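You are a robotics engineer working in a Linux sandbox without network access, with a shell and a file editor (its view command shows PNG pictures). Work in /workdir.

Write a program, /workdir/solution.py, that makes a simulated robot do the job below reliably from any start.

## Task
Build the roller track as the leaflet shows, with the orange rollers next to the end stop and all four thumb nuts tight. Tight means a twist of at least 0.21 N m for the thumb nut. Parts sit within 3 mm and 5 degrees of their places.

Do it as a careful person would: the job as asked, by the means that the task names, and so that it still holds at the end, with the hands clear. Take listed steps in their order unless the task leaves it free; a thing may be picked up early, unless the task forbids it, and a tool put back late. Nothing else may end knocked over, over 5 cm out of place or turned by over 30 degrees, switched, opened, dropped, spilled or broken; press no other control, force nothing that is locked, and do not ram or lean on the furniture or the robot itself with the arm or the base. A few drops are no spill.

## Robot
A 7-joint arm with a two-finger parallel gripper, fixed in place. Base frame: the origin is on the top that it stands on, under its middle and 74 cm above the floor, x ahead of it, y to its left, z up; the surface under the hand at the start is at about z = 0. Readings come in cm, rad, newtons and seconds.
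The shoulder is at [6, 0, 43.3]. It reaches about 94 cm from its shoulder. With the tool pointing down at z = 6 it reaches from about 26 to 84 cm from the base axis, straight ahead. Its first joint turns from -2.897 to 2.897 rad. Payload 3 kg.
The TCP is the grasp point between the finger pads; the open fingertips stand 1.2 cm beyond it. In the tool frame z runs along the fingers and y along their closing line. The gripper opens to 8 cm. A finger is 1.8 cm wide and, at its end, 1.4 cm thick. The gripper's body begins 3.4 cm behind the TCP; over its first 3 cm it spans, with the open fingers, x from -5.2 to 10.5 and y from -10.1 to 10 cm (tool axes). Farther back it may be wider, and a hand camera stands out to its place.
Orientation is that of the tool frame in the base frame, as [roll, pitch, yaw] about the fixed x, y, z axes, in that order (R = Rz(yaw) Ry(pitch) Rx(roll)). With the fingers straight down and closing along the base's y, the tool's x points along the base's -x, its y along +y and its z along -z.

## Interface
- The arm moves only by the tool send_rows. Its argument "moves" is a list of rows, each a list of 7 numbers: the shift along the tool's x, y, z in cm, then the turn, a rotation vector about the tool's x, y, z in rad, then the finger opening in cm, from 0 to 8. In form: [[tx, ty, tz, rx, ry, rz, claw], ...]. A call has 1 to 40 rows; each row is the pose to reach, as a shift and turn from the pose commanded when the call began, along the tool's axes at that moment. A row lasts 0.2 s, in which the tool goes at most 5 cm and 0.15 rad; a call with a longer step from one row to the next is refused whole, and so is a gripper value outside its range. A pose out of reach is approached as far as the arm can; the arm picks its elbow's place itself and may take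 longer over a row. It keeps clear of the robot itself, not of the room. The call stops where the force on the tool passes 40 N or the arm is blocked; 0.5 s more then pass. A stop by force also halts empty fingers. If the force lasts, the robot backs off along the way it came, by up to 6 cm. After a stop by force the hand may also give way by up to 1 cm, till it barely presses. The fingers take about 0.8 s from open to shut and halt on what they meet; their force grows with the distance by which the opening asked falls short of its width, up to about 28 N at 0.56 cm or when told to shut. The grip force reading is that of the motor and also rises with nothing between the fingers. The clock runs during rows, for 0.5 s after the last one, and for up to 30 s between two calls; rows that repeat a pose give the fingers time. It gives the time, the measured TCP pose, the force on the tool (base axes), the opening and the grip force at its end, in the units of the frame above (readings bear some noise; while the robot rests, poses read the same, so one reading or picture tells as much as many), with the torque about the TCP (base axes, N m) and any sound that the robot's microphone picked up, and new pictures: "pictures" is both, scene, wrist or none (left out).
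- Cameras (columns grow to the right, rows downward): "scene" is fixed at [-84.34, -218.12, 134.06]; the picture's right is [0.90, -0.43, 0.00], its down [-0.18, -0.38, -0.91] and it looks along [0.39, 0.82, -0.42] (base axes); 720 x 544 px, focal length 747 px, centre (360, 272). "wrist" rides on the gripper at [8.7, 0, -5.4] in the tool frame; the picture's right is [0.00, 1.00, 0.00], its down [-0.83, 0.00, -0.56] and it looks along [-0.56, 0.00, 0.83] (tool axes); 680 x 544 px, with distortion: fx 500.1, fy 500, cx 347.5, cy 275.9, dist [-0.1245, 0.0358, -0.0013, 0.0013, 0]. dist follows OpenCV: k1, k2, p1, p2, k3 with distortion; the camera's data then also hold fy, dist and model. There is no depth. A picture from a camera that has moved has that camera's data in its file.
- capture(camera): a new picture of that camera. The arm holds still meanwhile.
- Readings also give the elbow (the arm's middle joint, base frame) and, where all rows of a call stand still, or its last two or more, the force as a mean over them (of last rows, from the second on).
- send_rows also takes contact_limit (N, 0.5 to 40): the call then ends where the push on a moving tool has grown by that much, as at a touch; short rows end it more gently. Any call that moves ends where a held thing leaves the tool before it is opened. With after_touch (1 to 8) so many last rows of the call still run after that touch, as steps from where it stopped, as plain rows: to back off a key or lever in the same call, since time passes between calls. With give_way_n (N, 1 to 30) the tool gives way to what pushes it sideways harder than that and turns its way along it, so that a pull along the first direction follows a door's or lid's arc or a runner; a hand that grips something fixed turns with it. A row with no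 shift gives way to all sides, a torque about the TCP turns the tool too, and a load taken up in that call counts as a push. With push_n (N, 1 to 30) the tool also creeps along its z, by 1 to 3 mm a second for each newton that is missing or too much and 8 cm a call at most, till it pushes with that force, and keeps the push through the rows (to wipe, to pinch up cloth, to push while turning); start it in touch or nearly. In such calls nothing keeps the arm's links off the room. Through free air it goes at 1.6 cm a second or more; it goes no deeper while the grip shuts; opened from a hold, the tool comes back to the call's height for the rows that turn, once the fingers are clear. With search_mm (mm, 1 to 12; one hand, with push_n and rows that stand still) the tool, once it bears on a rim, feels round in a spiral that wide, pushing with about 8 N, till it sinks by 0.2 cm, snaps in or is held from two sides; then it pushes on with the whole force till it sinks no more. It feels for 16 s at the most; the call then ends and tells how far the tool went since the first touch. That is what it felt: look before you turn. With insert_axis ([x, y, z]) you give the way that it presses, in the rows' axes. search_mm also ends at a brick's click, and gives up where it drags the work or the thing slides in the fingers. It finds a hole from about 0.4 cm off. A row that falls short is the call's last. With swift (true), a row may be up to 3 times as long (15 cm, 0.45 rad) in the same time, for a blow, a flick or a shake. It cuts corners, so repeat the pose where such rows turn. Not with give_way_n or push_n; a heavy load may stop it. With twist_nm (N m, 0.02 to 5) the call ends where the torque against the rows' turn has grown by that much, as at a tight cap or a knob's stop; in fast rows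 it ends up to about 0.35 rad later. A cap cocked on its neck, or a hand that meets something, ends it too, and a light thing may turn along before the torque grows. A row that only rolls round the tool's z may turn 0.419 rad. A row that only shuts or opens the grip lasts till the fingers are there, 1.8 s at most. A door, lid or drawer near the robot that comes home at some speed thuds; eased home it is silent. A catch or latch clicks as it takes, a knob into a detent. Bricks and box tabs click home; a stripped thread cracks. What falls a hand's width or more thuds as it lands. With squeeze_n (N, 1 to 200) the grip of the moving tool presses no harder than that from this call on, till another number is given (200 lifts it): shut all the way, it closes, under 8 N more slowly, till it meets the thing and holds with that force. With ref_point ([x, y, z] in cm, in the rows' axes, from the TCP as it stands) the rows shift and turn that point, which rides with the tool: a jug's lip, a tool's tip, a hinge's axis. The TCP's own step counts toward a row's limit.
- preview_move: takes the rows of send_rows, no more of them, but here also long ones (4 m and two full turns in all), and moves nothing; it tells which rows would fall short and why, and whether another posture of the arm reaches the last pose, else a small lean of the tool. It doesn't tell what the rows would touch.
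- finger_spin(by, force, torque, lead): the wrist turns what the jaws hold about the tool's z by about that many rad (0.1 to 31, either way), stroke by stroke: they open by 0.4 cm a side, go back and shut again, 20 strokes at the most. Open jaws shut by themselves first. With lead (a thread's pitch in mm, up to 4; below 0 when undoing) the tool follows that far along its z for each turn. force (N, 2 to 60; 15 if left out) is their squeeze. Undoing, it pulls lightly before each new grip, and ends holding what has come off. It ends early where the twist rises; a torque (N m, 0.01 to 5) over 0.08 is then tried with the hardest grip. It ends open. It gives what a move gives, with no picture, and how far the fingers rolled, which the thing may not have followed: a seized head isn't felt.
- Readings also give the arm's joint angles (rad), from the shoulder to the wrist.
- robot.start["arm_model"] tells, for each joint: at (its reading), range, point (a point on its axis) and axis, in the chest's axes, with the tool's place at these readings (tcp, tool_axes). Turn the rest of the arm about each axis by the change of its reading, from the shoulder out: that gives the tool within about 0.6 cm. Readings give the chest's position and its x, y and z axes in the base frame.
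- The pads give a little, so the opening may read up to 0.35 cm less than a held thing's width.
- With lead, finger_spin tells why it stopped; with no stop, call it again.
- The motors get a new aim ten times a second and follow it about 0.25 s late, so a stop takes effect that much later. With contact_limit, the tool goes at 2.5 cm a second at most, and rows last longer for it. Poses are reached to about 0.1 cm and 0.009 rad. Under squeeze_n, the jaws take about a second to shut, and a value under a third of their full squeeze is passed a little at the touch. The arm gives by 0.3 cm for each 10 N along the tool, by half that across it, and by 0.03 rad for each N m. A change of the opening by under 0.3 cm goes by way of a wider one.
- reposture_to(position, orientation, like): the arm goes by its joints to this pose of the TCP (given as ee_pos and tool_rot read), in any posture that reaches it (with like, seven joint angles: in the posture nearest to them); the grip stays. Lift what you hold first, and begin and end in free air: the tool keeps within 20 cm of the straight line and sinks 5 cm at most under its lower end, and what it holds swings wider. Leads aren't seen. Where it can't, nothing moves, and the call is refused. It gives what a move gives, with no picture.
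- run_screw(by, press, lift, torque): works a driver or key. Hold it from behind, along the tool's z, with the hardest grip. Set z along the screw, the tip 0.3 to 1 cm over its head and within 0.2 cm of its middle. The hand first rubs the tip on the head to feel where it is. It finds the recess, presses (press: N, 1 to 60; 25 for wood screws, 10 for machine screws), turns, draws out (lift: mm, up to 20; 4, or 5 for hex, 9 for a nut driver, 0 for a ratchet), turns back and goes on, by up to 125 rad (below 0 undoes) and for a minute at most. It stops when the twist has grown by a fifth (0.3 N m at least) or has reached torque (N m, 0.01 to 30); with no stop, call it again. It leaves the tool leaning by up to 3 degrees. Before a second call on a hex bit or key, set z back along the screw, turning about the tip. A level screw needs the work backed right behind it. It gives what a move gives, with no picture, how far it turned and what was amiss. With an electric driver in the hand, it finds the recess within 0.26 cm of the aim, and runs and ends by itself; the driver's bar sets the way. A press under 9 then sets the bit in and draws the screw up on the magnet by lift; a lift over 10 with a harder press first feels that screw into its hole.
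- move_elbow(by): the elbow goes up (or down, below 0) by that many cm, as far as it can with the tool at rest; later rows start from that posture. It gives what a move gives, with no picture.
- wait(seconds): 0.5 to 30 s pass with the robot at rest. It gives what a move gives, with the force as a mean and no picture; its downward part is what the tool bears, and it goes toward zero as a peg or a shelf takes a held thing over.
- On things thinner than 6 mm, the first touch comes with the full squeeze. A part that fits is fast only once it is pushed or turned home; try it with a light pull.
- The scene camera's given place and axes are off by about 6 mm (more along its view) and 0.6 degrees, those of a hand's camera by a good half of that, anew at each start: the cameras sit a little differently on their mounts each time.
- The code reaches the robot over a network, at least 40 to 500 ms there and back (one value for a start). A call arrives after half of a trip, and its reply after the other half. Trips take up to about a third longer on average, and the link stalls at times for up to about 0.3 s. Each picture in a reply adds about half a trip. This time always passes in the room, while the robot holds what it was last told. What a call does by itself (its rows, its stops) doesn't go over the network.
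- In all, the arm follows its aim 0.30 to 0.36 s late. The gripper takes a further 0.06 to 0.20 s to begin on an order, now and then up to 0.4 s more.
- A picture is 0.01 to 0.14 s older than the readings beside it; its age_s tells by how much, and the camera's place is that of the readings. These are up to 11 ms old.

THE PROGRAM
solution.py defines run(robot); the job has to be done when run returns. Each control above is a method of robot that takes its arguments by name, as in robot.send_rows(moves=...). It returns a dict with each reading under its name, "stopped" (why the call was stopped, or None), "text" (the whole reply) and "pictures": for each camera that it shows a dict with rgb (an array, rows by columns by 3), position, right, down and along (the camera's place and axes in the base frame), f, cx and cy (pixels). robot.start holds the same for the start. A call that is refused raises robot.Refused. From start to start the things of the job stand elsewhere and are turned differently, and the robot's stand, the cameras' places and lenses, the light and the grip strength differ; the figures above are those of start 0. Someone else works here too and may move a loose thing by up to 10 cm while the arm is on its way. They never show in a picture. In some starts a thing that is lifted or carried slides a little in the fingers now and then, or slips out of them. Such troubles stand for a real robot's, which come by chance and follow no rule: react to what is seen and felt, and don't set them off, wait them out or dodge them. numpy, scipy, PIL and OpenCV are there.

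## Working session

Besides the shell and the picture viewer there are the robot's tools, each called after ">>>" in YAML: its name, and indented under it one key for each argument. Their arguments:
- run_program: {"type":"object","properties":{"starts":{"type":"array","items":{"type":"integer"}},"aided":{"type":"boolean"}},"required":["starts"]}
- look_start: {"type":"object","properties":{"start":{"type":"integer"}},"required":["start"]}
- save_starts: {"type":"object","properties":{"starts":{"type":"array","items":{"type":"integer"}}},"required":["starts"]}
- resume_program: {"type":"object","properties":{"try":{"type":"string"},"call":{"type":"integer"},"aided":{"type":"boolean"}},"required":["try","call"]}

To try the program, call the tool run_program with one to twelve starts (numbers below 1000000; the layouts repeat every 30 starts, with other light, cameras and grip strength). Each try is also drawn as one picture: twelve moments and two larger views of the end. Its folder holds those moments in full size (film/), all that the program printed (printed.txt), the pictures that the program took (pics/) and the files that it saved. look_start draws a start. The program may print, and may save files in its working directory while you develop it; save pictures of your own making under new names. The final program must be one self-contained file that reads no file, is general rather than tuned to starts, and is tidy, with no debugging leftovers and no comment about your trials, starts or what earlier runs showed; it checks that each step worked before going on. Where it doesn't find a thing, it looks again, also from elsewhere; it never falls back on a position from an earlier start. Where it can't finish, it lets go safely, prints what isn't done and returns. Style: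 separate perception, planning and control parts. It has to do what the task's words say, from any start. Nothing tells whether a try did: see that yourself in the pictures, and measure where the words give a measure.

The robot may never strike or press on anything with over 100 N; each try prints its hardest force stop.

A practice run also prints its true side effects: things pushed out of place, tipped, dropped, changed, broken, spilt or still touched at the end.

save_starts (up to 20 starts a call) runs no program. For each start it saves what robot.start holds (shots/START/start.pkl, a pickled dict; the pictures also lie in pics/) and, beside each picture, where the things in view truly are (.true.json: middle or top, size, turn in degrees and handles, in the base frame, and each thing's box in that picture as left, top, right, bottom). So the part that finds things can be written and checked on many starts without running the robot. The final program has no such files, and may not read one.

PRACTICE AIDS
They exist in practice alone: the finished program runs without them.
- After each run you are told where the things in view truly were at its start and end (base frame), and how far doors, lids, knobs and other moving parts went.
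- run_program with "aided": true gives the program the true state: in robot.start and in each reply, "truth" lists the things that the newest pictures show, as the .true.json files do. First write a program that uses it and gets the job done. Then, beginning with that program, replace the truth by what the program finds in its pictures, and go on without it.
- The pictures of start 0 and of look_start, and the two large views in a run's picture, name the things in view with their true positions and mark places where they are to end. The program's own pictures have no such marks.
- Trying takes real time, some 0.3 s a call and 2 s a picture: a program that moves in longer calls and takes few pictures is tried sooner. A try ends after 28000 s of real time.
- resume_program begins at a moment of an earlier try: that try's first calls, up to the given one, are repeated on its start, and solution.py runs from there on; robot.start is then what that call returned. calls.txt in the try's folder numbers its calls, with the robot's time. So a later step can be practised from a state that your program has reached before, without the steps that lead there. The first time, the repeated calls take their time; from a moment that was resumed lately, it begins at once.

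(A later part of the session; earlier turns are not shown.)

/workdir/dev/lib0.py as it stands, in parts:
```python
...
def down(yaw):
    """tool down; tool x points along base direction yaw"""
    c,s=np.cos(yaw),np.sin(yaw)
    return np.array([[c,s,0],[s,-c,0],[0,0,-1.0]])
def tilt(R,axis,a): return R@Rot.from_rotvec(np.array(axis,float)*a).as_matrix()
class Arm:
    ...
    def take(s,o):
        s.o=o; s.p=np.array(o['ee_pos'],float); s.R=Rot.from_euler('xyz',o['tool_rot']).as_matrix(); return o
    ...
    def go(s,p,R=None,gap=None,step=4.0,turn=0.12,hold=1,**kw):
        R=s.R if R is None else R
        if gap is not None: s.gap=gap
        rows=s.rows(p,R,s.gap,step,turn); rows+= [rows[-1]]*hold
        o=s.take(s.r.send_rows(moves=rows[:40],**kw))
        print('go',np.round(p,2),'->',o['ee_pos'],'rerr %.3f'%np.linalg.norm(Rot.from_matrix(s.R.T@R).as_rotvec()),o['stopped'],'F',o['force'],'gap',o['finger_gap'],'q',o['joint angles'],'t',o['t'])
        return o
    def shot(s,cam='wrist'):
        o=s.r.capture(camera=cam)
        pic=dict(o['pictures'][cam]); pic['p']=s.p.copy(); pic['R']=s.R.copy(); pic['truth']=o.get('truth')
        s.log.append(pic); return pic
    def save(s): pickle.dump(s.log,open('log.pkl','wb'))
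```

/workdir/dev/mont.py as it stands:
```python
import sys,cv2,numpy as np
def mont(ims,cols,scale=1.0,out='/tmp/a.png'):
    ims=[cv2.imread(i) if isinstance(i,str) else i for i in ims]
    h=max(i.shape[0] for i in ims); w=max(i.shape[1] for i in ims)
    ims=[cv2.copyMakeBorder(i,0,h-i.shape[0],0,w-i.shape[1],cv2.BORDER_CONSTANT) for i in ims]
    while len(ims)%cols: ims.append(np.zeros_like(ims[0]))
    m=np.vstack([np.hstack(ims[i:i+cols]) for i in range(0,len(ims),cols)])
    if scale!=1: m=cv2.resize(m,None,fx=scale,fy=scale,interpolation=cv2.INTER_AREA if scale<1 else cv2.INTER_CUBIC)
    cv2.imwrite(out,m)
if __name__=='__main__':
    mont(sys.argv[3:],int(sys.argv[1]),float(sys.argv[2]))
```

View /tmp/a.png

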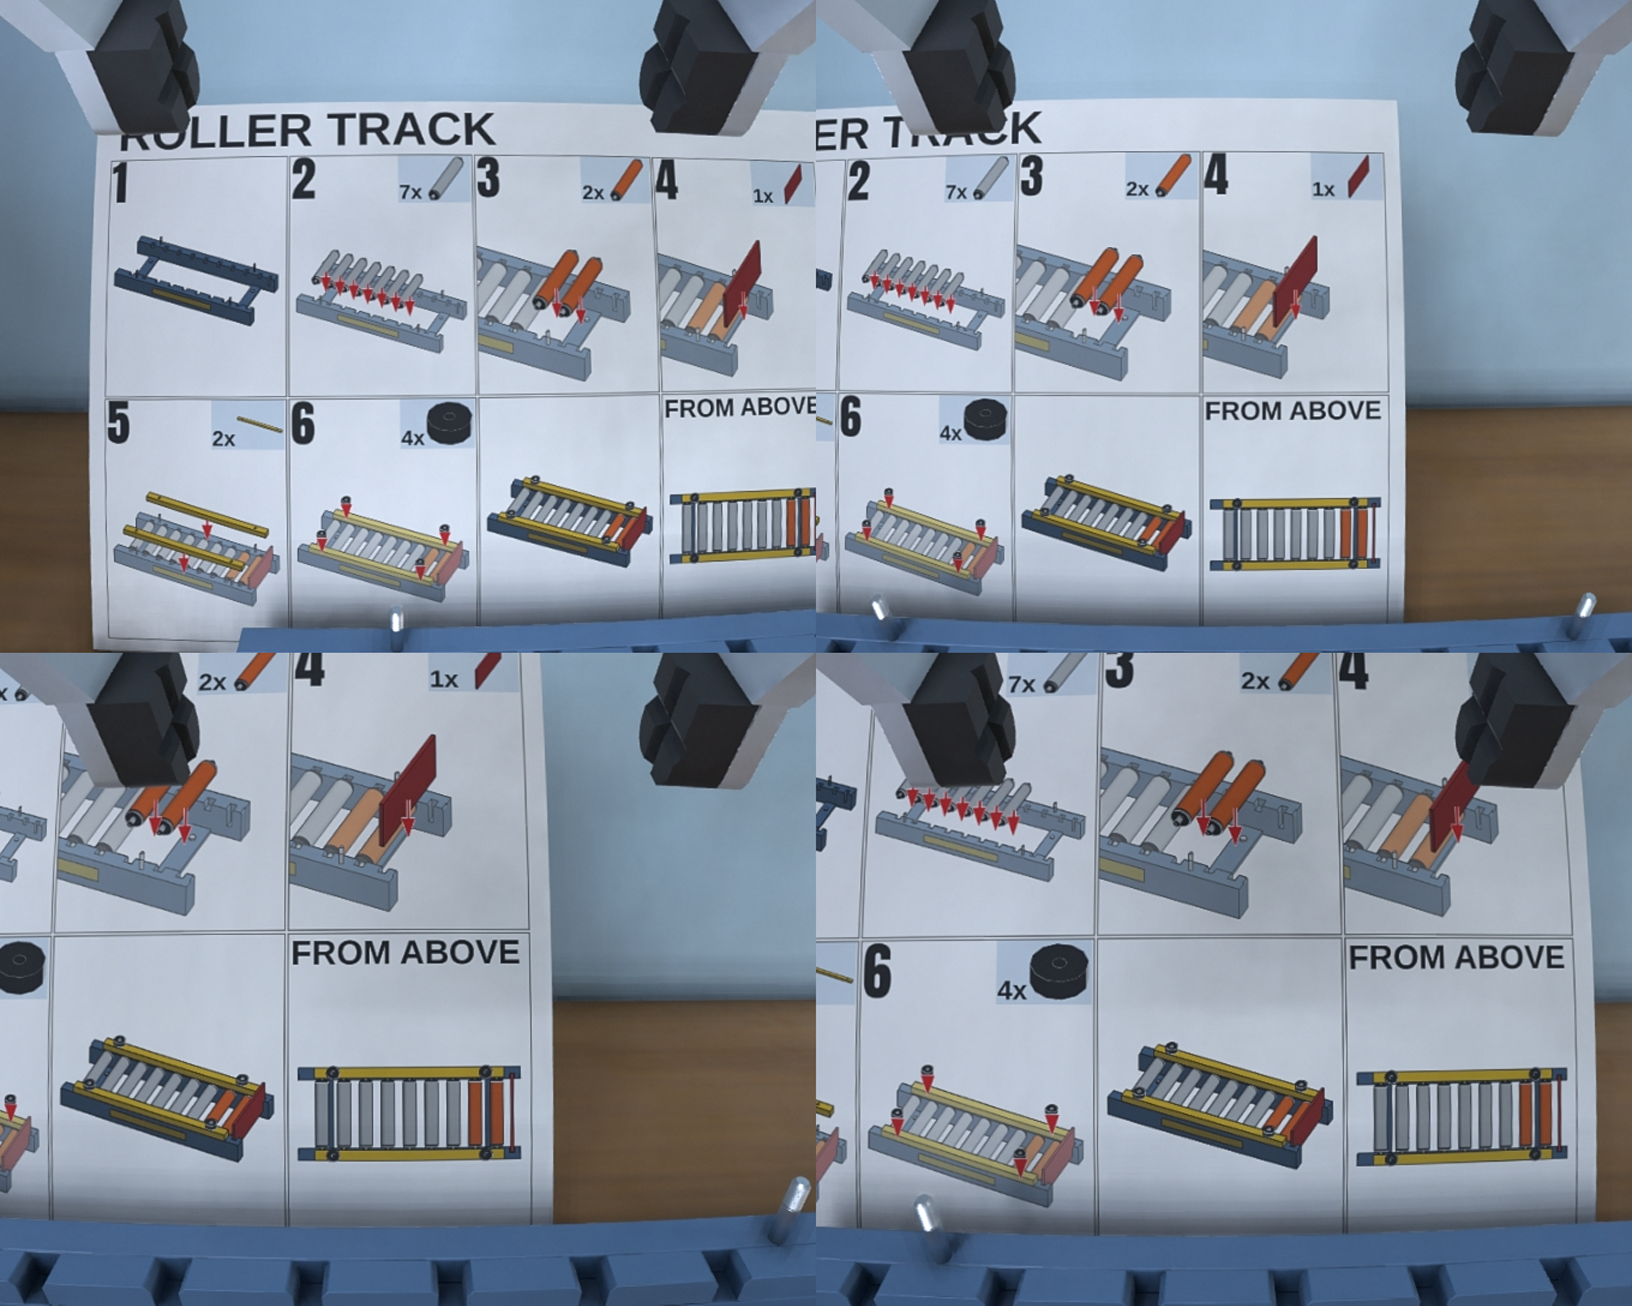

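```bash
cd /workdir; cat > dev/kin.py <<'E'
import numpy as np
from scipy.spatial.transform import Rotation as Rot
def rotv(w):
    t=np.linalg.norm(w)
    if t<1e-12: return np.eye(3)
    k=w/t; K=np.array([[0,-k[2],k[1]],[k[2],0,-k[0]],[-k[1],k[0],0]])
    return np.eye(3)+np.sin(t)*K+(1-np.cos(t))*K@K
class Kin:
    def __init__(s,start):
        m=start['arm_model']; c=np.array(start['chest position']); A=np.array(start['chest axes']).T
        s.q0=np.array(m['at']); s.lim=np.array(m['range'])
        s.P=np.array(m['point'])@A.T+c; s.A=np.array(m['axis'])@A.T; s.A/=np.linalg.norm(s.A,axis=1)[:,None]
        s.t=A@np.array(m['tcp'])+c; s.R=A@np.array(m['tool_axes']).T
    def fk(s,q):
        R=np.eye(3); t=np.zeros(3); P=[];A=[]
        for i in range(7):
            P.append(R@s.P[i]+t); A.append(R@s.A[i])
            r=rotv(s.A[i]*(q[i]-s.q0[i]))
            t=t+R@(s.P[i]-r@s.P[i]); R=R@r
        return R@s.t+t,R@s.R,np.array(P),np.array(A)
    def ik(s,p,R,q,pref=None,it=60):
        q=np.array(q,float)
        for k in range(it):
            t,Rc,P,A=s.fk(q)
            e=np.r_[(p-t)/30,Rot.from_matrix(R@Rc.T).as_rotvec()]
            J=np.vstack([np.cross(A,t-P).T/30,A.T])
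            Ji=J.T@np.linalg.inv(J@J.T+1e-4*np.eye(6))
            d=Ji@e
            if pref is not None and k<it-10: d+= (np.eye(7)-Ji@J)@((pref-q)*np.array([0,0,1,0,0.0,0,0]))*0.5
            n=np.abs(d).max()
            if n>0.3: d*=0.3/n
            q=np.clip(q+d,s.lim[:,0],s.lim[:,1])
        t,Rc,P,A=s.fk(q)
        return q,np.linalg.norm(p-t),np.linalg.norm(Rot.from_matrix(R@Rc.T).as_rotvec())
E
cat > /tmp/t.py <<'E'
import sys,pickle; sys.path.insert(0,'dev')
from kin import *; from lib0 import down,tilt
np.set_printoptions(precision=2,suppress=True,linewidth=150)
st=pickle.load(open('shots/3/start.pkl','rb')); K=Kin(st)
for q,p in [([0.059, -0.375, -0.176, 3.009, -1.131, 0.007, 1.014],[41.92, 4.98, 30.18]),([2.88, -0.508, -2.695, 2.292, 2.78, -0.572, -2.663],[38.06, 3.38, 16.28])]:
    print(K.fk(q)[0],p)
print(K.fk(np.zeros(7)))
for z in (1,8,15,25,35):
  for x in (18,22,26,30,35,40,50,60,70,80):
    q,e,r=K.ik(np.array([x,0,z]),down(np.pi),[0,0,0,2.5,0,0.6,0],np.zeros(7))
    print(x,z,q,'%.2f %.3f'%(e,r))
E
python3 /tmp/t.py
```

```text
[41.94  4.97 30.18] [41.92, 4.98, 30.18]
[38.03  3.43 16.3 ] [38.06, 3.38, 16.28]
(array([ -2.79,  -0.01, 134.  ]), array([[ 1., -0.,  0.],
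       [ 0.,  1., -0.],
       [-0.,  0.,  1.]]), array([[  6.01,   0.  ,  43.3 ],
       [  6.01,   0.  ,  43.3 ],
       [  6.01,  -0.  ,  74.9 ],
       [ 14.26,   0.  ,  74.9 ],
       [  6.01,   0.01, 113.3 ],
       [  6.01,   0.01, 113.3 ],
       [ -2.79,  -0.01, 124.  ]]), array([[ 0.,  0.,  1.],
       [-0.,  1.,  0.],
       [ 0., -0.,  1.],
       [-0.,  1., -0.],
       [ 0.,  0.,  1.],
       [-0.,  1., -0.],
       [ 0., -0.,  1.]]))
18 1 [-0.    1.1   0.    3.04  0.   -0.58 -0.  ] 8.32 0.421
22 1 [-0.    0.99  0.    3.02  0.   -0.58 -0.  ] 6.56 0.292
26 1 [-0.    0.9   0.    2.95  0.   -0.58 -0.  ] 3.04 0.135
30 1 [-0.    0.83 -0.    2.88  0.   -0.57 -0.  ] 0.00 0.000
35 1 [-0.    0.77 -0.    2.78  0.   -0.41 -0.  ] 0.00 0.000
40 1 [-0.    0.75 -0.    2.67  0.   -0.27 -0.  ] 0.00 0.000
50 1 [-0.    0.77 -0.    2.4   0.   -0.03 -0.  ] 0.00 0.000
60 1 [-0.    0.86 -0.    2.08 -0.    0.2   0.  ] 0.00 0.000
70 1 [-0.    1.02 -0.    1.68 -0.    0.44  0.  ] 0.00 0.000
80 1 [-0.    1.3  -0.    1.07 -0.    0.76  0.  ] 0.00 0.000
18 8 [-0.    0.76  0.    3.04  0.   -0.58 -0.  ] 7.48 0.076
22 8 [-0.    0.62  0.    3.04  0.   -0.58 -0.  ] 7.67 0.066
26 8 [-0.    0.53  0.    3.04  0.   -0.52 -0.  ] 5.47 0.094
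30 8 [-0.    0.49  0.    3.04  0.   -0.39  0.  ] 0.34 0.006
35 8 [-0.    0.46  0.    2.92  0.   -0.24  0.  ] 0.00 0.000
40 8 [-0.    0.47  0.    2.79  0.   -0.12  0.  ] 0.00 0.000
50 8 [-0.    0.54 -0.    2.51  0.    0.09  0.  ] 0.00 0.000
60 8 [-0.    0.67 -0.    2.18 -0.    0.3   0.  ] 0.00 0.000
70 8 [-0.    0.85 -0.    1.78 -0.    0.51  0.  ] 0.00 0.000
80 8 [-0.    1.12 -0.    1.23 -0.    0.79  0.  ] 0.00 0.000
18 15 [-0.   -1.73  0.    3.04  0.    1.67 -0.  ] 30.47 0.159
22 15 [ 0.   -1.73  0.    3.04  0.    1.51  0.  ] 32.54 0.319
26 15 [-0.   -0.77  0.    3.04  0.    0.41 -0.  ] 28.74 0.468
30 15 [ 0.35  0.08 -0.01  3.04  1.17  0.   -0.82] 1.26 0.021
35 15 [-0.    0.1   0.    3.03  0.    0.02 -0.  ] 0.00 0.000
40 15 [-0.    0.16  0.    2.88  0.    0.1  -0.  ] 0.00 0.000
50 15 [-0.    0.31 -0.    2.58  0.    0.25  0.  ] 0.00 0.000
60 15 [-0.    0.48 -0.    2.24 -0.    0.42  0.  ] 0.00 0.000
70 15 [-0.    0.69 -0.    1.84 -0.    0.61  0.  ] 0.00 0.000
80 15 [-0.    0.97 -0.    1.31 -0.    0.86  0.  ] 0.00 0.000
18 25 [-0.   -1.73  0.    3.04  0.    1.72  0.  ] 19.94 0.117
22 25 [-0.   -1.73  0.    3.04  0.    1.55  0.  ] 21.98 0.282
26 25 [-0.   -1.73  0.    3.04  0.    1.41 -0.  ] 24.24 0.427
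30 25 [-0.   -0.76  0.    3.04  0.    0.66 -0.  ] 12.41 0.206
35 25 [-0.   -0.42  0.    3.04  0.    0.5  -0.  ] 1.75 0.029
40 25 [-0.   -0.25 -0.    2.91  0.    0.48 -0.  ] 0.00 0.000
50 25 [-0.    0.02 -0.    2.6   0.    0.53  0.  ] 0.00 0.000
60 25 [-0.    0.25 -0.    2.26  0.    0.63  0.  ] 0.00 0.000
70 25 [-0.    0.5  -0.    1.86  0.    0.78  0.  ] 0.00 0.000
80 25 [-0.    0.8  -0.    1.34 -0.    1.    0.  ] 0.00 0.000
18 35 [-0.   -1.73  0.    3.04  0.    1.76 -0.  ] 9.44 0.073
22 35 [-0.   -1.7   0.    3.04  0.    1.58 -0.  ] 11.20 0.230
26 35 [-0.   -1.31  0.    3.04  0.    1.27 -0.  ] 7.85 0.146
30 35 [-0.   -1.02  0.    3.04  0.    1.07 -0.  ] 2.88 0.051
35 35 [-0.   -0.75 -0.    2.96  0.    0.93  0.  ] 0.00 0.000
40 35 [-0.   -0.54 -0.    2.83  0.    0.86  0.  ] 0.00 0.000
50 35 [-0.   -0.21 -0.    2.53  0.    0.82  0.  ] 0.00 0.000
60 35 [-0.    0.07 -0.    2.2   0.    0.87  0.  ] 0.00 0.000
70 35 [-0.    0.35 -0.    1.81  0.    0.98  0.  ] 0.00 0.000
80 35 [-0.    0.69 -0.    1.26  0.    1.19  0.  ] 0.00 0.000
```

```bash
cd /workdir; cat > dev/lib1.py <<'E'
class Arm2(Arm):
    def __init__(s,robot):
        super().__init__(robot); s.K=Kin(robot.start) if 'arm_model' in robot.start else None
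    def jump(s,p,R,seed=None):
        p=np.array(p,float)
        if seed is None: seed=[np.arctan2(p[1],p[0]-6),0,0,2.3,0,0.8,-0.8]
        best=None
        for q7 in (0,-2.5):
            sd=np.array(seed,float); sd[6]=q7
            q,e,r=s.K.ik(p,R,sd,np.zeros(7))
            if best is None or e+r*30<best[1]-0.01: best=(q,e+r*30)
        q,e=best
        try:
            o=s.take(s.r.reposture_to(position=p.tolist(),orientation=Rot.from_matrix(R).as_euler('xyz').tolist(),like=q.tolist()))
            print('jump',np.round(p,2),np.round(q,2),'%.2f'%e,'->',o['ee_pos'],o['stopped'],'q',o['joint angles'],'t',o['t'])
        except s.r.Refused as ex: print('refused',p,q,e,ex)
    def view(s,target,dist,yaw,lean=0.0):
        R=tilt(down(yaw),[0,1,0],0.598-lean)
        al=R@np.array([-0.5631,0,0.8263])
        c=np.array(target)-al*dist
        s.jump(c-R@np.array([8.7,0,-5.4]),R); return s.shot()
E
cat dev/lib0.py dev/kin.py dev/lib1.py > solution.py; cat >> solution.py <<'E'
def run(robot):
    a=Arm2(robot); pi=np.pi
    a.view([40,25,0],40,pi)
    a.view([40,0,0],42,pi)
    a.view([40,-22,0],40,pi)
    a.view([38,-45,0],32,pi)
    a.view([27,-45,3],26,pi/2,0.4)
    a.view([26,-45,3],26,0.0,0.6)
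    a.view([40,-46,2],22,pi/2,0.6)
    a.view([40,-26,3],24,pi/2,0.5)
    a.view([40,-26,3],22,pi,0.0)
    a.view([48,-26,3],20,pi,0.6)
    a.view([33,-26,3],20,0,0.6)
    a.view([20,-10,5],38,0,0.6)
    a.view([20,10,5],38,0,0.6)
    a.view([40,6,3],22,pi,0.0)
    a.view([40,6,3],24,-pi/2,0.5)
    a.view([55,6,10],40,pi/2+0.3,0.9)
    a.shot('scene')
    a.save()
E
```

```text
(no output)
```

>>> run_program:
  starts: [3]

```text
start 3: the program ran to its end; ended at 49 s after 33 calls; force stops 0; side effects: none; picture: runs/005_start3/film.png
truly, at the start (base frame, cm): steel roller middle [40.5, 34.7, 2.4], turned -90.0 degrees; steel roller middle [40.5, 25.9, 2.4], turned -90.0 degrees; steel roller middle [40.5, 21.4, 2.4], turned -90.0 degrees; steel roller middle [40.5, 17.1, 2.4], turned -90.0 degrees; steel roller middle [40.5, -39.3, 2.4], turned -90.0 degrees; steel roller middle [40.5, -48.1, 2.4], turned -90.0 degrees; steel roller middle [40.5, -52.5, 2.4], turned -90.0 degrees; brake roller middle [40.5, 30.2, 2.4], turned -90.0 degrees; brake roller middle [40.5, -43.8, 2.4], turned -90.0 degrees; red end stop middle [25.5, -44.6, 4.4], turned 0.0 degrees; yellow guide bar middle [17.2, -16.0, 0.9], turned -82.0 degrees; yellow guide bar middle [28.0, -8.7, 0.9], turned 89.0 degrees; thumb nut middle [20.6, 34.2, 0.8], turned 102.0 degrees; thumb nut middle [20.1, 16.9, 0.8], turned 79.0 degrees; thumb nut middle [17.2, 11.3, 0.8], turned 65.0 degrees; thumb nut middle [28.0, 15.8, 0.8], turned 81.0 degrees
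truly, at the end (base frame, cm): steel roller middle [40.5, 34.7, 2.4], turned -90.0 degrees; steel roller middle [40.5, 25.9, 2.4], turned -90.0 degrees; steel roller middle [40.5, 21.4, 2.4], turned -90.0 degrees; steel roller middle [40.5, 17.1, 2.4], turned -90.0 degrees; steel roller middle [40.5, -39.3, 2.4], turned -90.0 degrees; steel roller middle [40.5, -48.1, 2.4], turned -90.0 degrees; steel roller middle [40.5, -52.5, 2.4], turned -90.0 degrees; brake roller middle [40.5, 30.2, 2.4], turned -90.0 degrees; brake roller middle [40.5, -43.8, 2.4], turned -90.0 degrees; red end stop middle [25.5, -44.6, 4.4], turned 0.0 degrees; yellow guide bar middle [17.2, -16.0, 0.9], turned -82.0 degrees; yellow guide bar middle [28.0, -8.7, 0.9], turned 89.0 degrees; thumb nut middle [20.6, 34.2, 0.8], turned 102.0 degrees; thumb nut middle [20.1, 16.9, 0.8], turned 79.0 degrees; thumb nut middle [17.2, 11.3, 0.8], turned 65.0 degrees; thumb nut middle [28.0, 15.8, 0.8], turned 81.0 degrees
4.14 -0.   32.64] [-0.    0.02 -0.    2.3   0.    1.42  0.  ] 0.00 -> [44.12, -0.04, 32.63] None q [0.218, 0.016, -0.218, 2.304, 0.002, 1.421, -0.002] t 3.8
jump [ 44.14 -22.    30.64] [-0.42  0.17  0.    2.16 -0.24  1.37 -0.31] 0.00 -> [44.12, -22.0, 30.62] None q [-0.417, 0.171, -0.007, 2.161, -0.234, 1.368, -0.314] t 6.0
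jump [ 42.14 -45.    22.64] [-0.77  0.6   0.    1.74 -0.42  1.28 -0.55] 0.00 -> [42.24, -44.96, 22.71] None q [-0.754, 0.599, -0.017, 1.74, -0.414, 1.279, -0.553] t 8.7
jump [ 27.   -42.34  19.94] [-1.13  0.27  0.    2.36  0.13  0.69  0.33] 0.00 -> [27.02, -42.26, 19.94] None q [-1.112, 0.274, -0.016, 2.363, 0.143, 0.688, 0.328] t 11.1
jump [ 31.97 -45.    19.07] [-1.02  0.34 -0.03  2.33  0.02  0.47  2.08] 0.15 -> [31.98, -45.02, 19.09] None q [-0.96, 0.346, -0.082, 2.325, 0.059, 0.478, 2.053] t 15.4
jump [ 40.   -42.29  14.77] [-0.89  0.5  -0.    2.23 -0.    0.42  0.68] 0.00 -> [39.96, -42.28, 14.78] None q [-0.883, 0.494, -0.01, 2.229, 0.012, 0.417, 0.667] t 18.5
jump [ 40.   -22.62  17.83] [-0.58  0.17  0.    2.65  0.22  0.38  0.78] 0.00 -> [39.97, -22.61, 17.83] None q [-0.6, 0.175, 0.016, 2.653, 0.223, 0.377, 0.777] t 20.4
jump [ 44.15 -26.    15.64] [-0.5   0.51  0.    2.11 -0.31  1.08 -0.27] 0.00 -> [44.13, -26.02, 15.63] None q [-0.494, 0.511, -0.01, 2.112, -0.307, 1.073, -0.283] t 22.9
jump [ 45.42 -26.    14.12] [-0.58  0.39  0.    2.47  0.    0.28 -0.59] 0.00 -> [45.39, -26.0, 14.15] None q [-0.581, 0.391, -0.002, 2.464, -0.003, 0.286, -0.578] t 25.2
jump [ 35.58 -26.    14.12] [-0.95  0.28  0.16  2.7  -0.28  0.17 -3.65] 0.16 -> [35.6, -26.01, 14.12] None q [-1.044, 0.29, 0.232, 2.697, -0.403, 0.176, -3.566] t 30.3
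jump [ 32.75 -10.    30.97] [-0.36 -0.67 -0.    3.03 -0.    0.78 -3.5 ] 0.00 -> [32.73, -9.97, 30.94] None q [-0.318, -0.665, -0.049, 3.028, -0.044, 0.78, -3.471] t 33.0
jump [32.75 10.   30.97] [ 0.36 -0.67 -0.    3.03  0.    0.78 -2.78] 0.00 -> [32.7, 10.03, 30.92] None q [0.38, -0.667, -0.026, 3.032, -0.026, 0.777, -2.763] t 35.3
jump [44.15  6.   15.64] [ 0.13  0.39 -0.    2.33  0.08  1.02  0.06] 0.00 -> [44.14, 5.98, 15.66] None q [0.154, 0.391, -0.024, 2.328, 0.093, 1.021, 0.054] t 40.2
jump [40.    2.62 17.83] [ 0.03  0.05 -0.    2.88 -0.42  0.24 -1.13] 0.00 -> [39.96, 2.61, 17.84] None q [0.026, 0.044, 0.007, 2.88, -0.419, 0.243, -1.129] t 43.0
jump [48.67 26.47 32.29] [ 0.66  0.06 -0.02  2.28 -0.36  0.93  2.08] 1.82 -> [48.68, 26.44, 32.26] None q [1.471, 0.098, -0.843, 2.281, -0.269, 0.915, 2.075] t 48.4
```

```bash
cd /workdir; python3 -c "
import sys,pickle; sys.path.insert(0,'dev')
from mont import *
L=pickle.load(open('runs/005_start3/log.pkl','rb'))
ims=[l['rgb'][:,:,::-1].copy() for l in L]
for i,m in enumerate(ims): cv2.putText(m,str(i),(5,25),0,0.8,(0,255,255),2)
mont(ims[:9],3,0.9,'/tmp/a.png'); mont(ims[9:],3,0.9,'/tmp/b.png')"
```

```text
(no output)
```

View /tmp/a.png

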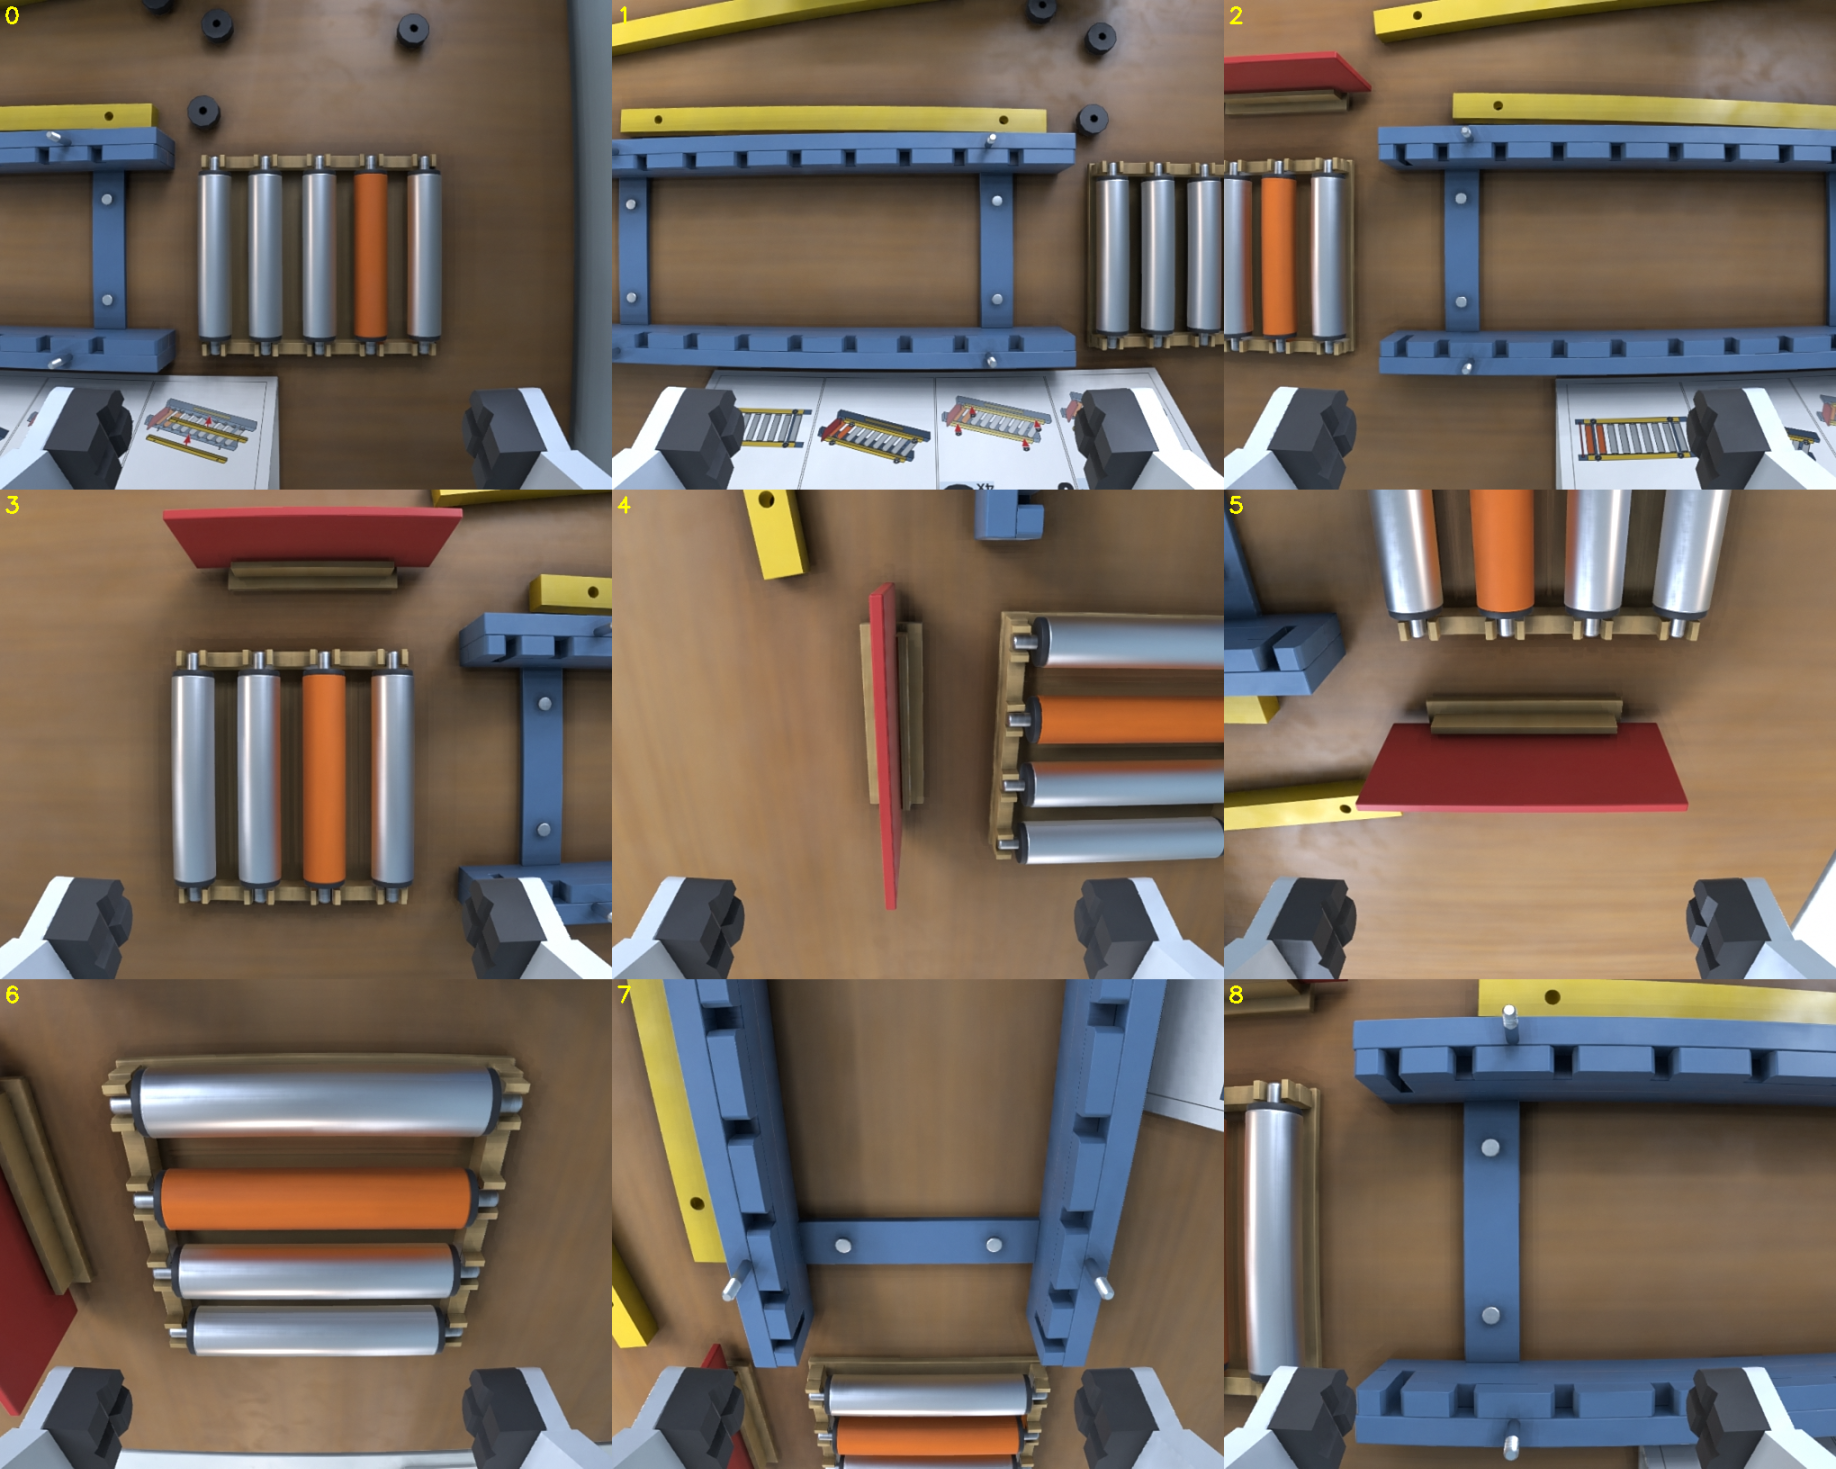

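View /tmp/b.png

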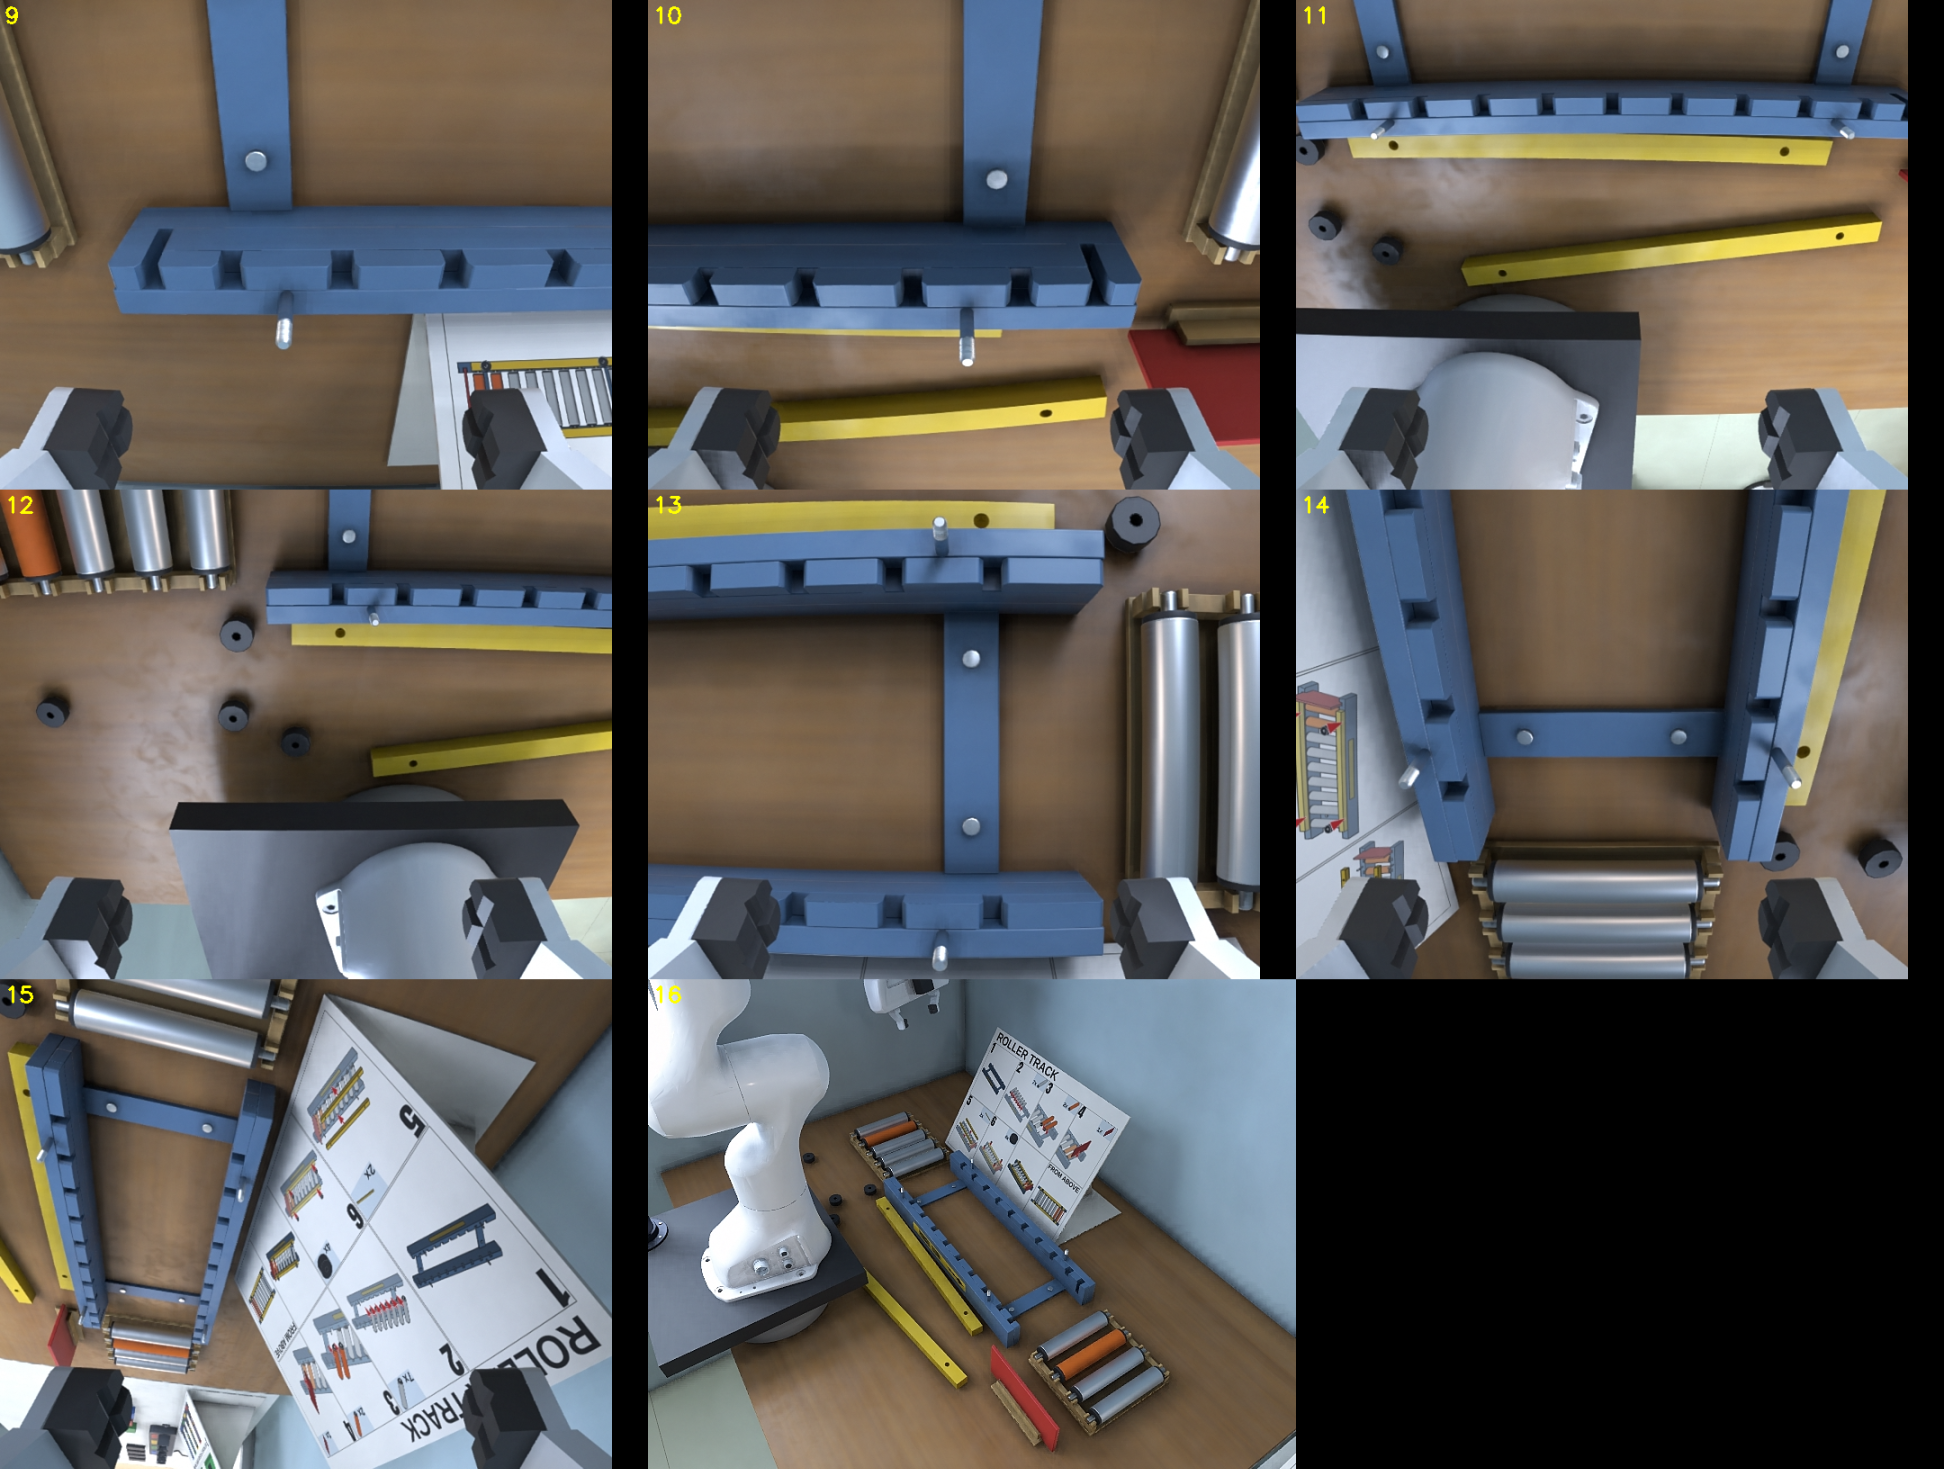

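```bash
cd /workdir; cat > dev/cam.py <<'E'
import numpy as np, cv2
from scipy.spatial.transform import Rotation as Rot
class Cam:
    def __init__(s,pic,corr=None):
        s.pic=pic; s.rgb=pic['rgb']; s.c=np.array(pic['position'],float)
        M=np.array([pic['right'],pic['down'],pic['along']],float).T
        u,_,v=np.linalg.svd(M); s.M=u@v
        s.f=np.array([pic['f'],pic.get('fy',pic['f'])]); s.pp=np.array([pic['cx'],pic['cy']]); s.d=np.array(pic.get('dist',np.zeros(5)),float)
        if corr is not None:
            s.c=s.c+s.M@corr[:3]; s.M=s.M@Rot.from_rotvec(corr[3:6]).as_matrix()
            if len(corr)>6: s.f=s.f*(1+corr[6]); s.pp=s.pp+corr[7:9]; s.d=s.d+np.r_[corr[9],0,0,0,0]
    def proj(s,X):
        v=(np.asarray(X,float)-s.c)@s.M; x=v[...,0]/v[...,2]; y=v[...,1]/v[...,2]
        k1,k2,p1,p2,k3=s.d; r=x*x+y*y; g=1+r*(k1+r*(k2+r*k3))
        return np.stack([x*g+2*p1*x*y+p2*(r+2*x*x),y*g+p1*(r+2*y*y)+2*p2*x*y],-1)*s.f+s.pp
    def ray(s,uv):
        uv=np.asarray(uv,float); K=np.array([[s.f[0],0,s.pp[0]],[0,s.f[1],s.pp[1]],[0,0,1]])
        n=cv2.undistortPointsIter(uv.reshape(-1,1,2),K,s.d,None,None,(3,30,1e-9)).reshape(uv.shape)
        return np.concatenate([n,np.ones(n.shape[:-1]+(1,))],-1)@s.M.T
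    def onz(s,uv,z):
        r=s.ray(uv); return s.c+r*((z-s.c[2])/r[...,2])[...,None]
    def ortho(s,o,ex,ey,w,h,res):
        g=np.array(o,float)+np.arange(0,w,res)[None,:,None]*np.array(ex,float)+np.arange(0,h,res)[:,None,None]*np.array(ey,float)
        uv=s.proj(g).astype(np.float32)
        return cv2.remap(s.rgb,uv[...,0],uv[...,1],cv2.INTER_CUBIC)
E
cat > /tmp/ba.py <<'E'
import sys,pickle; sys.path.insert(0,'dev')
from cam import *; from mont import *
from scipy.optimize import least_squares
np.set_printoptions(precision=3,suppress=True,linewidth=150)
L=pickle.load(open('runs/005_start3/log.pkl','rb'))[:16]
C=[Cam(l) for l in L]
# seeds
pts=[(1,(997-612,200),0.7,1),(1,(997-612,299),0.7,1),(1,(631-612,204),0.7,1),(1,(631-612,297),0.7,1),(1,(1003-612,120),1.8,-1),(1,(658-612,119),1.8,-1),(2,(1417-1224,15),1.8,-1),(11,(1502-1296,273),1.8,-1)]
X=[C[i].onz(np.array(u)/0.9,z) for i,u,z,_ in pts]; sg=[p[3] for p in pts]
print(np.array(X))
obs=[];tiles=[]
for j,x in enumerate(X):
    for i,c in enumerate(C):
        u=c.proj(x); dep=(x-c.c)@c.M[:,2]
        if dep<5 or not(15<u[0]<665 and 15<u[1]<420): continue
        r=int(1.0*500/dep)
        g=cv2.cvtColor(c.rgb,cv2.COLOR_RGB2GRAY).astype(float) if sg[j]<0 else c.rgb[...,0].astype(float)
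        x0,y0=max(0,int(u[0])-r),max(0,int(u[1])-r); w=g[y0:int(u[1])+r,x0:int(u[0])+r]*sg[j]
        bg=np.median(w); pk=np.percentile(w,97)
        if pk-bg<40: continue
        n,lab,st,ce=cv2.connectedComponentsWithStats((w>(bg+pk)/2).astype(np.uint8))
        k=1+np.argmin(np.linalg.norm(ce[1:]+[x0,y0]-u,axis=1)+100*(st[1:,4]<8))
        if st[k,0]==0 or st[k,1]==0 or st[k,0]+st[k,2]==w.shape[1] or st[k,1]+st[k,3]==w.shape[0]: continue
        m=cv2.dilate((lab==k).astype(np.uint8),np.ones((3,3)))*np.clip((w-bg)/(pk-bg)/0.8,0,1); yy,xx=np.indices(w.shape)
        obs.append((i,j,np.array([(m*xx).sum()/m.sum()+x0,(m*yy).sum()/m.sum()+y0])))
print(len(obs))
for nc in (0,6,10):
    def res(v):
        cc=[Cam(l,v[:nc] if nc else None) for l in L]; P=v[nc:].reshape(-1,3)
        return np.concatenate([cc[i].proj(P[j])-u for i,j,u in obs])
    r=least_squares(res,np.r_[np.zeros(nc),np.ravel(X)],loss='soft_l1',f_scale=0.5)
    print(nc,r.x[:nc],np.median(np.abs(r.fun)),np.sqrt(np.mean(r.fun**2))); print(r.x[nc:].reshape(-1,3))
    if nc==6: np.save('/tmp/corr3.npy',r.x[:6]); print([(i,j,np.round(e,1).tolist()) for (i,j,u),e in zip(obs,r.fun.reshape(-1,2))])
E
python3 /tmp/ba.py
```

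```text
[[ 35.474   6.539   0.7  ]
 [ 44.567   6.549   0.7  ]
 [ 35.665 -28.561   0.7  ]
 [ 44.676 -28.581   0.7  ]
 [ 28.348   6.953   1.8  ]
 [ 27.78  -25.229   1.8  ]
 [ 19.507 -32.401   1.8  ]
 [ 14.887   0.438   1.8  ]]
30
0 [] 0.2981861363677467 2.2043261732159087
[[ 35.521   6.54    0.622]
 [ 44.566   6.542   0.887]
 [ 35.637 -28.483   0.898]
 [ 44.595 -28.46    0.887]
 [ 28.43    7.037   1.903]
 [ 27.753 -25.187   1.8  ]
 [ 19.388 -32.454   1.57 ]
 [ 14.997   0.394   1.885]]
6 [ 0.381 -0.223  0.08  -0.002  0.001  0.004] 0.0824499130245826 0.1815905563177698
[[ 35.435   6.946   0.795]
 [ 44.412   6.933   0.789]
 [ 35.472 -28.057   0.799]
 [ 44.446 -28.055   0.82 ]
 [ 28.219   7.449   1.709]
 [ 27.622 -24.737   1.716]
 [ 19.683 -31.732   2.295]
 [ 15.053  -0.018   1.757]]
[(0, 0, [0.1, -0.5]), (1, 0, [0.3, 0.4]), (13, 0, [-0.3, 0.3]), (15, 0, [-0.5, -0.0]), (0, 1, [0.0, -0.4]), (1, 1, [0.0, 0.2]), (13, 1, [-0.0, 0.1]), (1, 2, [0.0, 0.2]), (2, 2, [-0.2, -0.1]), (3, 2, [-0.0, 0.0]), (8, 2, [0.1, -0.1]), (1, 3, [-0.0, 0.3]), (2, 3, [-0.1, -0.1]), (3, 3, [0.0, -0.1]), (8, 3, [0.2, 0.1]), (9, 3, [-0.1, -0.0]), (15, 3, [-0.1, -0.1]), (0, 4, [0.0, -0.4]), (1, 4, [0.2, 0.0]), (13, 4, [0.1, -0.1]), (14, 4, [-0.1, -0.1]), (15, 4, [0.4, 0.1]), (1, 5, [0.0, 0.2]), (2, 5, [0.0, -0.1]), (3, 5, [-0.1, -0.1]), (8, 5, [0.0, 0.1]), (15, 5, [-0.1, 0.1]), (2, 6, [-0.0, -0.0]), (11, 7, [-0.0, 0.1]), (12, 7, [-0.0, -0.1])]
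10 [ 0.374 -0.225  0.125 -0.003  0.001  0.003 -0.002 -0.246  0.401  0.003] 0.07956411097651994 0.17168311859276342
[[ 35.43    6.946   0.795]
 [ 44.406   6.934   0.814]
 [ 35.466 -28.058   0.797]
 [ 44.441 -28.056   0.825]
 [ 28.218   7.447   1.705]
 [ 27.613 -24.741   1.698]
 [ 19.162 -31.993   1.324]
 [ 15.085  -0.021   1.795]]
```

```bash
cd /workdir; cat > dev/meas.py <<'E'
import sys,pickle; sys.path.insert(0,'/workdir/dev')
from cam import *; from mont import *
np.set_printoptions(precision=2,suppress=True,linewidth=150)
def load(run,corr): 
    return [Cam(l,corr) for l in pickle.load(open(f'/workdir/runs/{run}/log.pkl','rb'))]
def crop(c,x0,y0,w,h,s=4,gain=1.0):
    m=cv2.resize(np.clip(c.rgb[y0:y0+h,x0:x0+w,::-1]*gain,0,255).astype(np.uint8),None,fx=s,fy=s,interpolation=cv2.INTER_CUBIC)
    for x in range((x0//20+1)*20,x0+w,20):
        X=int((x-x0+.5)*s); cv2.line(m,(X,0),(X,8),(0,255,255)); cv2.putText(m,str(x),(X-12,20),0,0.4,(0,255,255))
    for y in range((y0//20+1)*20,y0+h,20):
        Y=int((y-y0+.5)*s); cv2.line(m,(0,Y),(8,Y),(0,255,255)); cv2.putText(m,str(y),(10,Y+4),0,0.4,(0,255,255))
    return m
def tri(C,obs):
    A=np.zeros((3,3));b=np.zeros(3)
    for i,u in obs:
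        r=C[i].ray(np.array(u,float)); r/=np.linalg.norm(r); P=np.eye(3)-np.outer(r,r); A+=P; b+=P@C[i].c
    X=np.linalg.solve(A,b); return X,[np.round(C[i].proj(X)-u,1).tolist() for i,u in obs]
def grid(c,o,ex,ey,w,h,res=0.02,gain=1.0,lab=(0,1)):
    m=np.clip(c.ortho(o,ex,ey,w,h,res)[:,:,::-1]*gain,0,255).astype(np.uint8).copy()
    for k in range(int(w)+1):
        X=int(k/res); cv2.line(m,(X,0),(X,10),(0,255,255)); cv2.putText(m,'%g'%round(np.dot(o,np.abs(ex))+k*np.sum(ex),1),(X-10,22),0,0.4,(0,255,255))
        for j in range(int(h)+1): cv2.circle(m,(X,int(j/res)),1,(0,0,255),-1)
    for k in range(int(h)+1):
        Y=int(k/res); cv2.putText(m,'%g'%round(np.dot(o,np.abs(ey))+k*np.sum(ey),1),(2,Y+4),0,0.4,(0,255,255))
    return m
E
python3 -c "
from dev.meas import *
C=load('005_start3',np.load('/tmp/corr3.npy'))
mont([crop(C[8],130,10,230,150,4,1.3),crop(C[9],110,230,230,170,4,1.3),crop(C[10],340,230,230,180,4,1.4),crop(C[7],60,280,230,170,4,1.3)],2)
"
```

```text
(no output)
```

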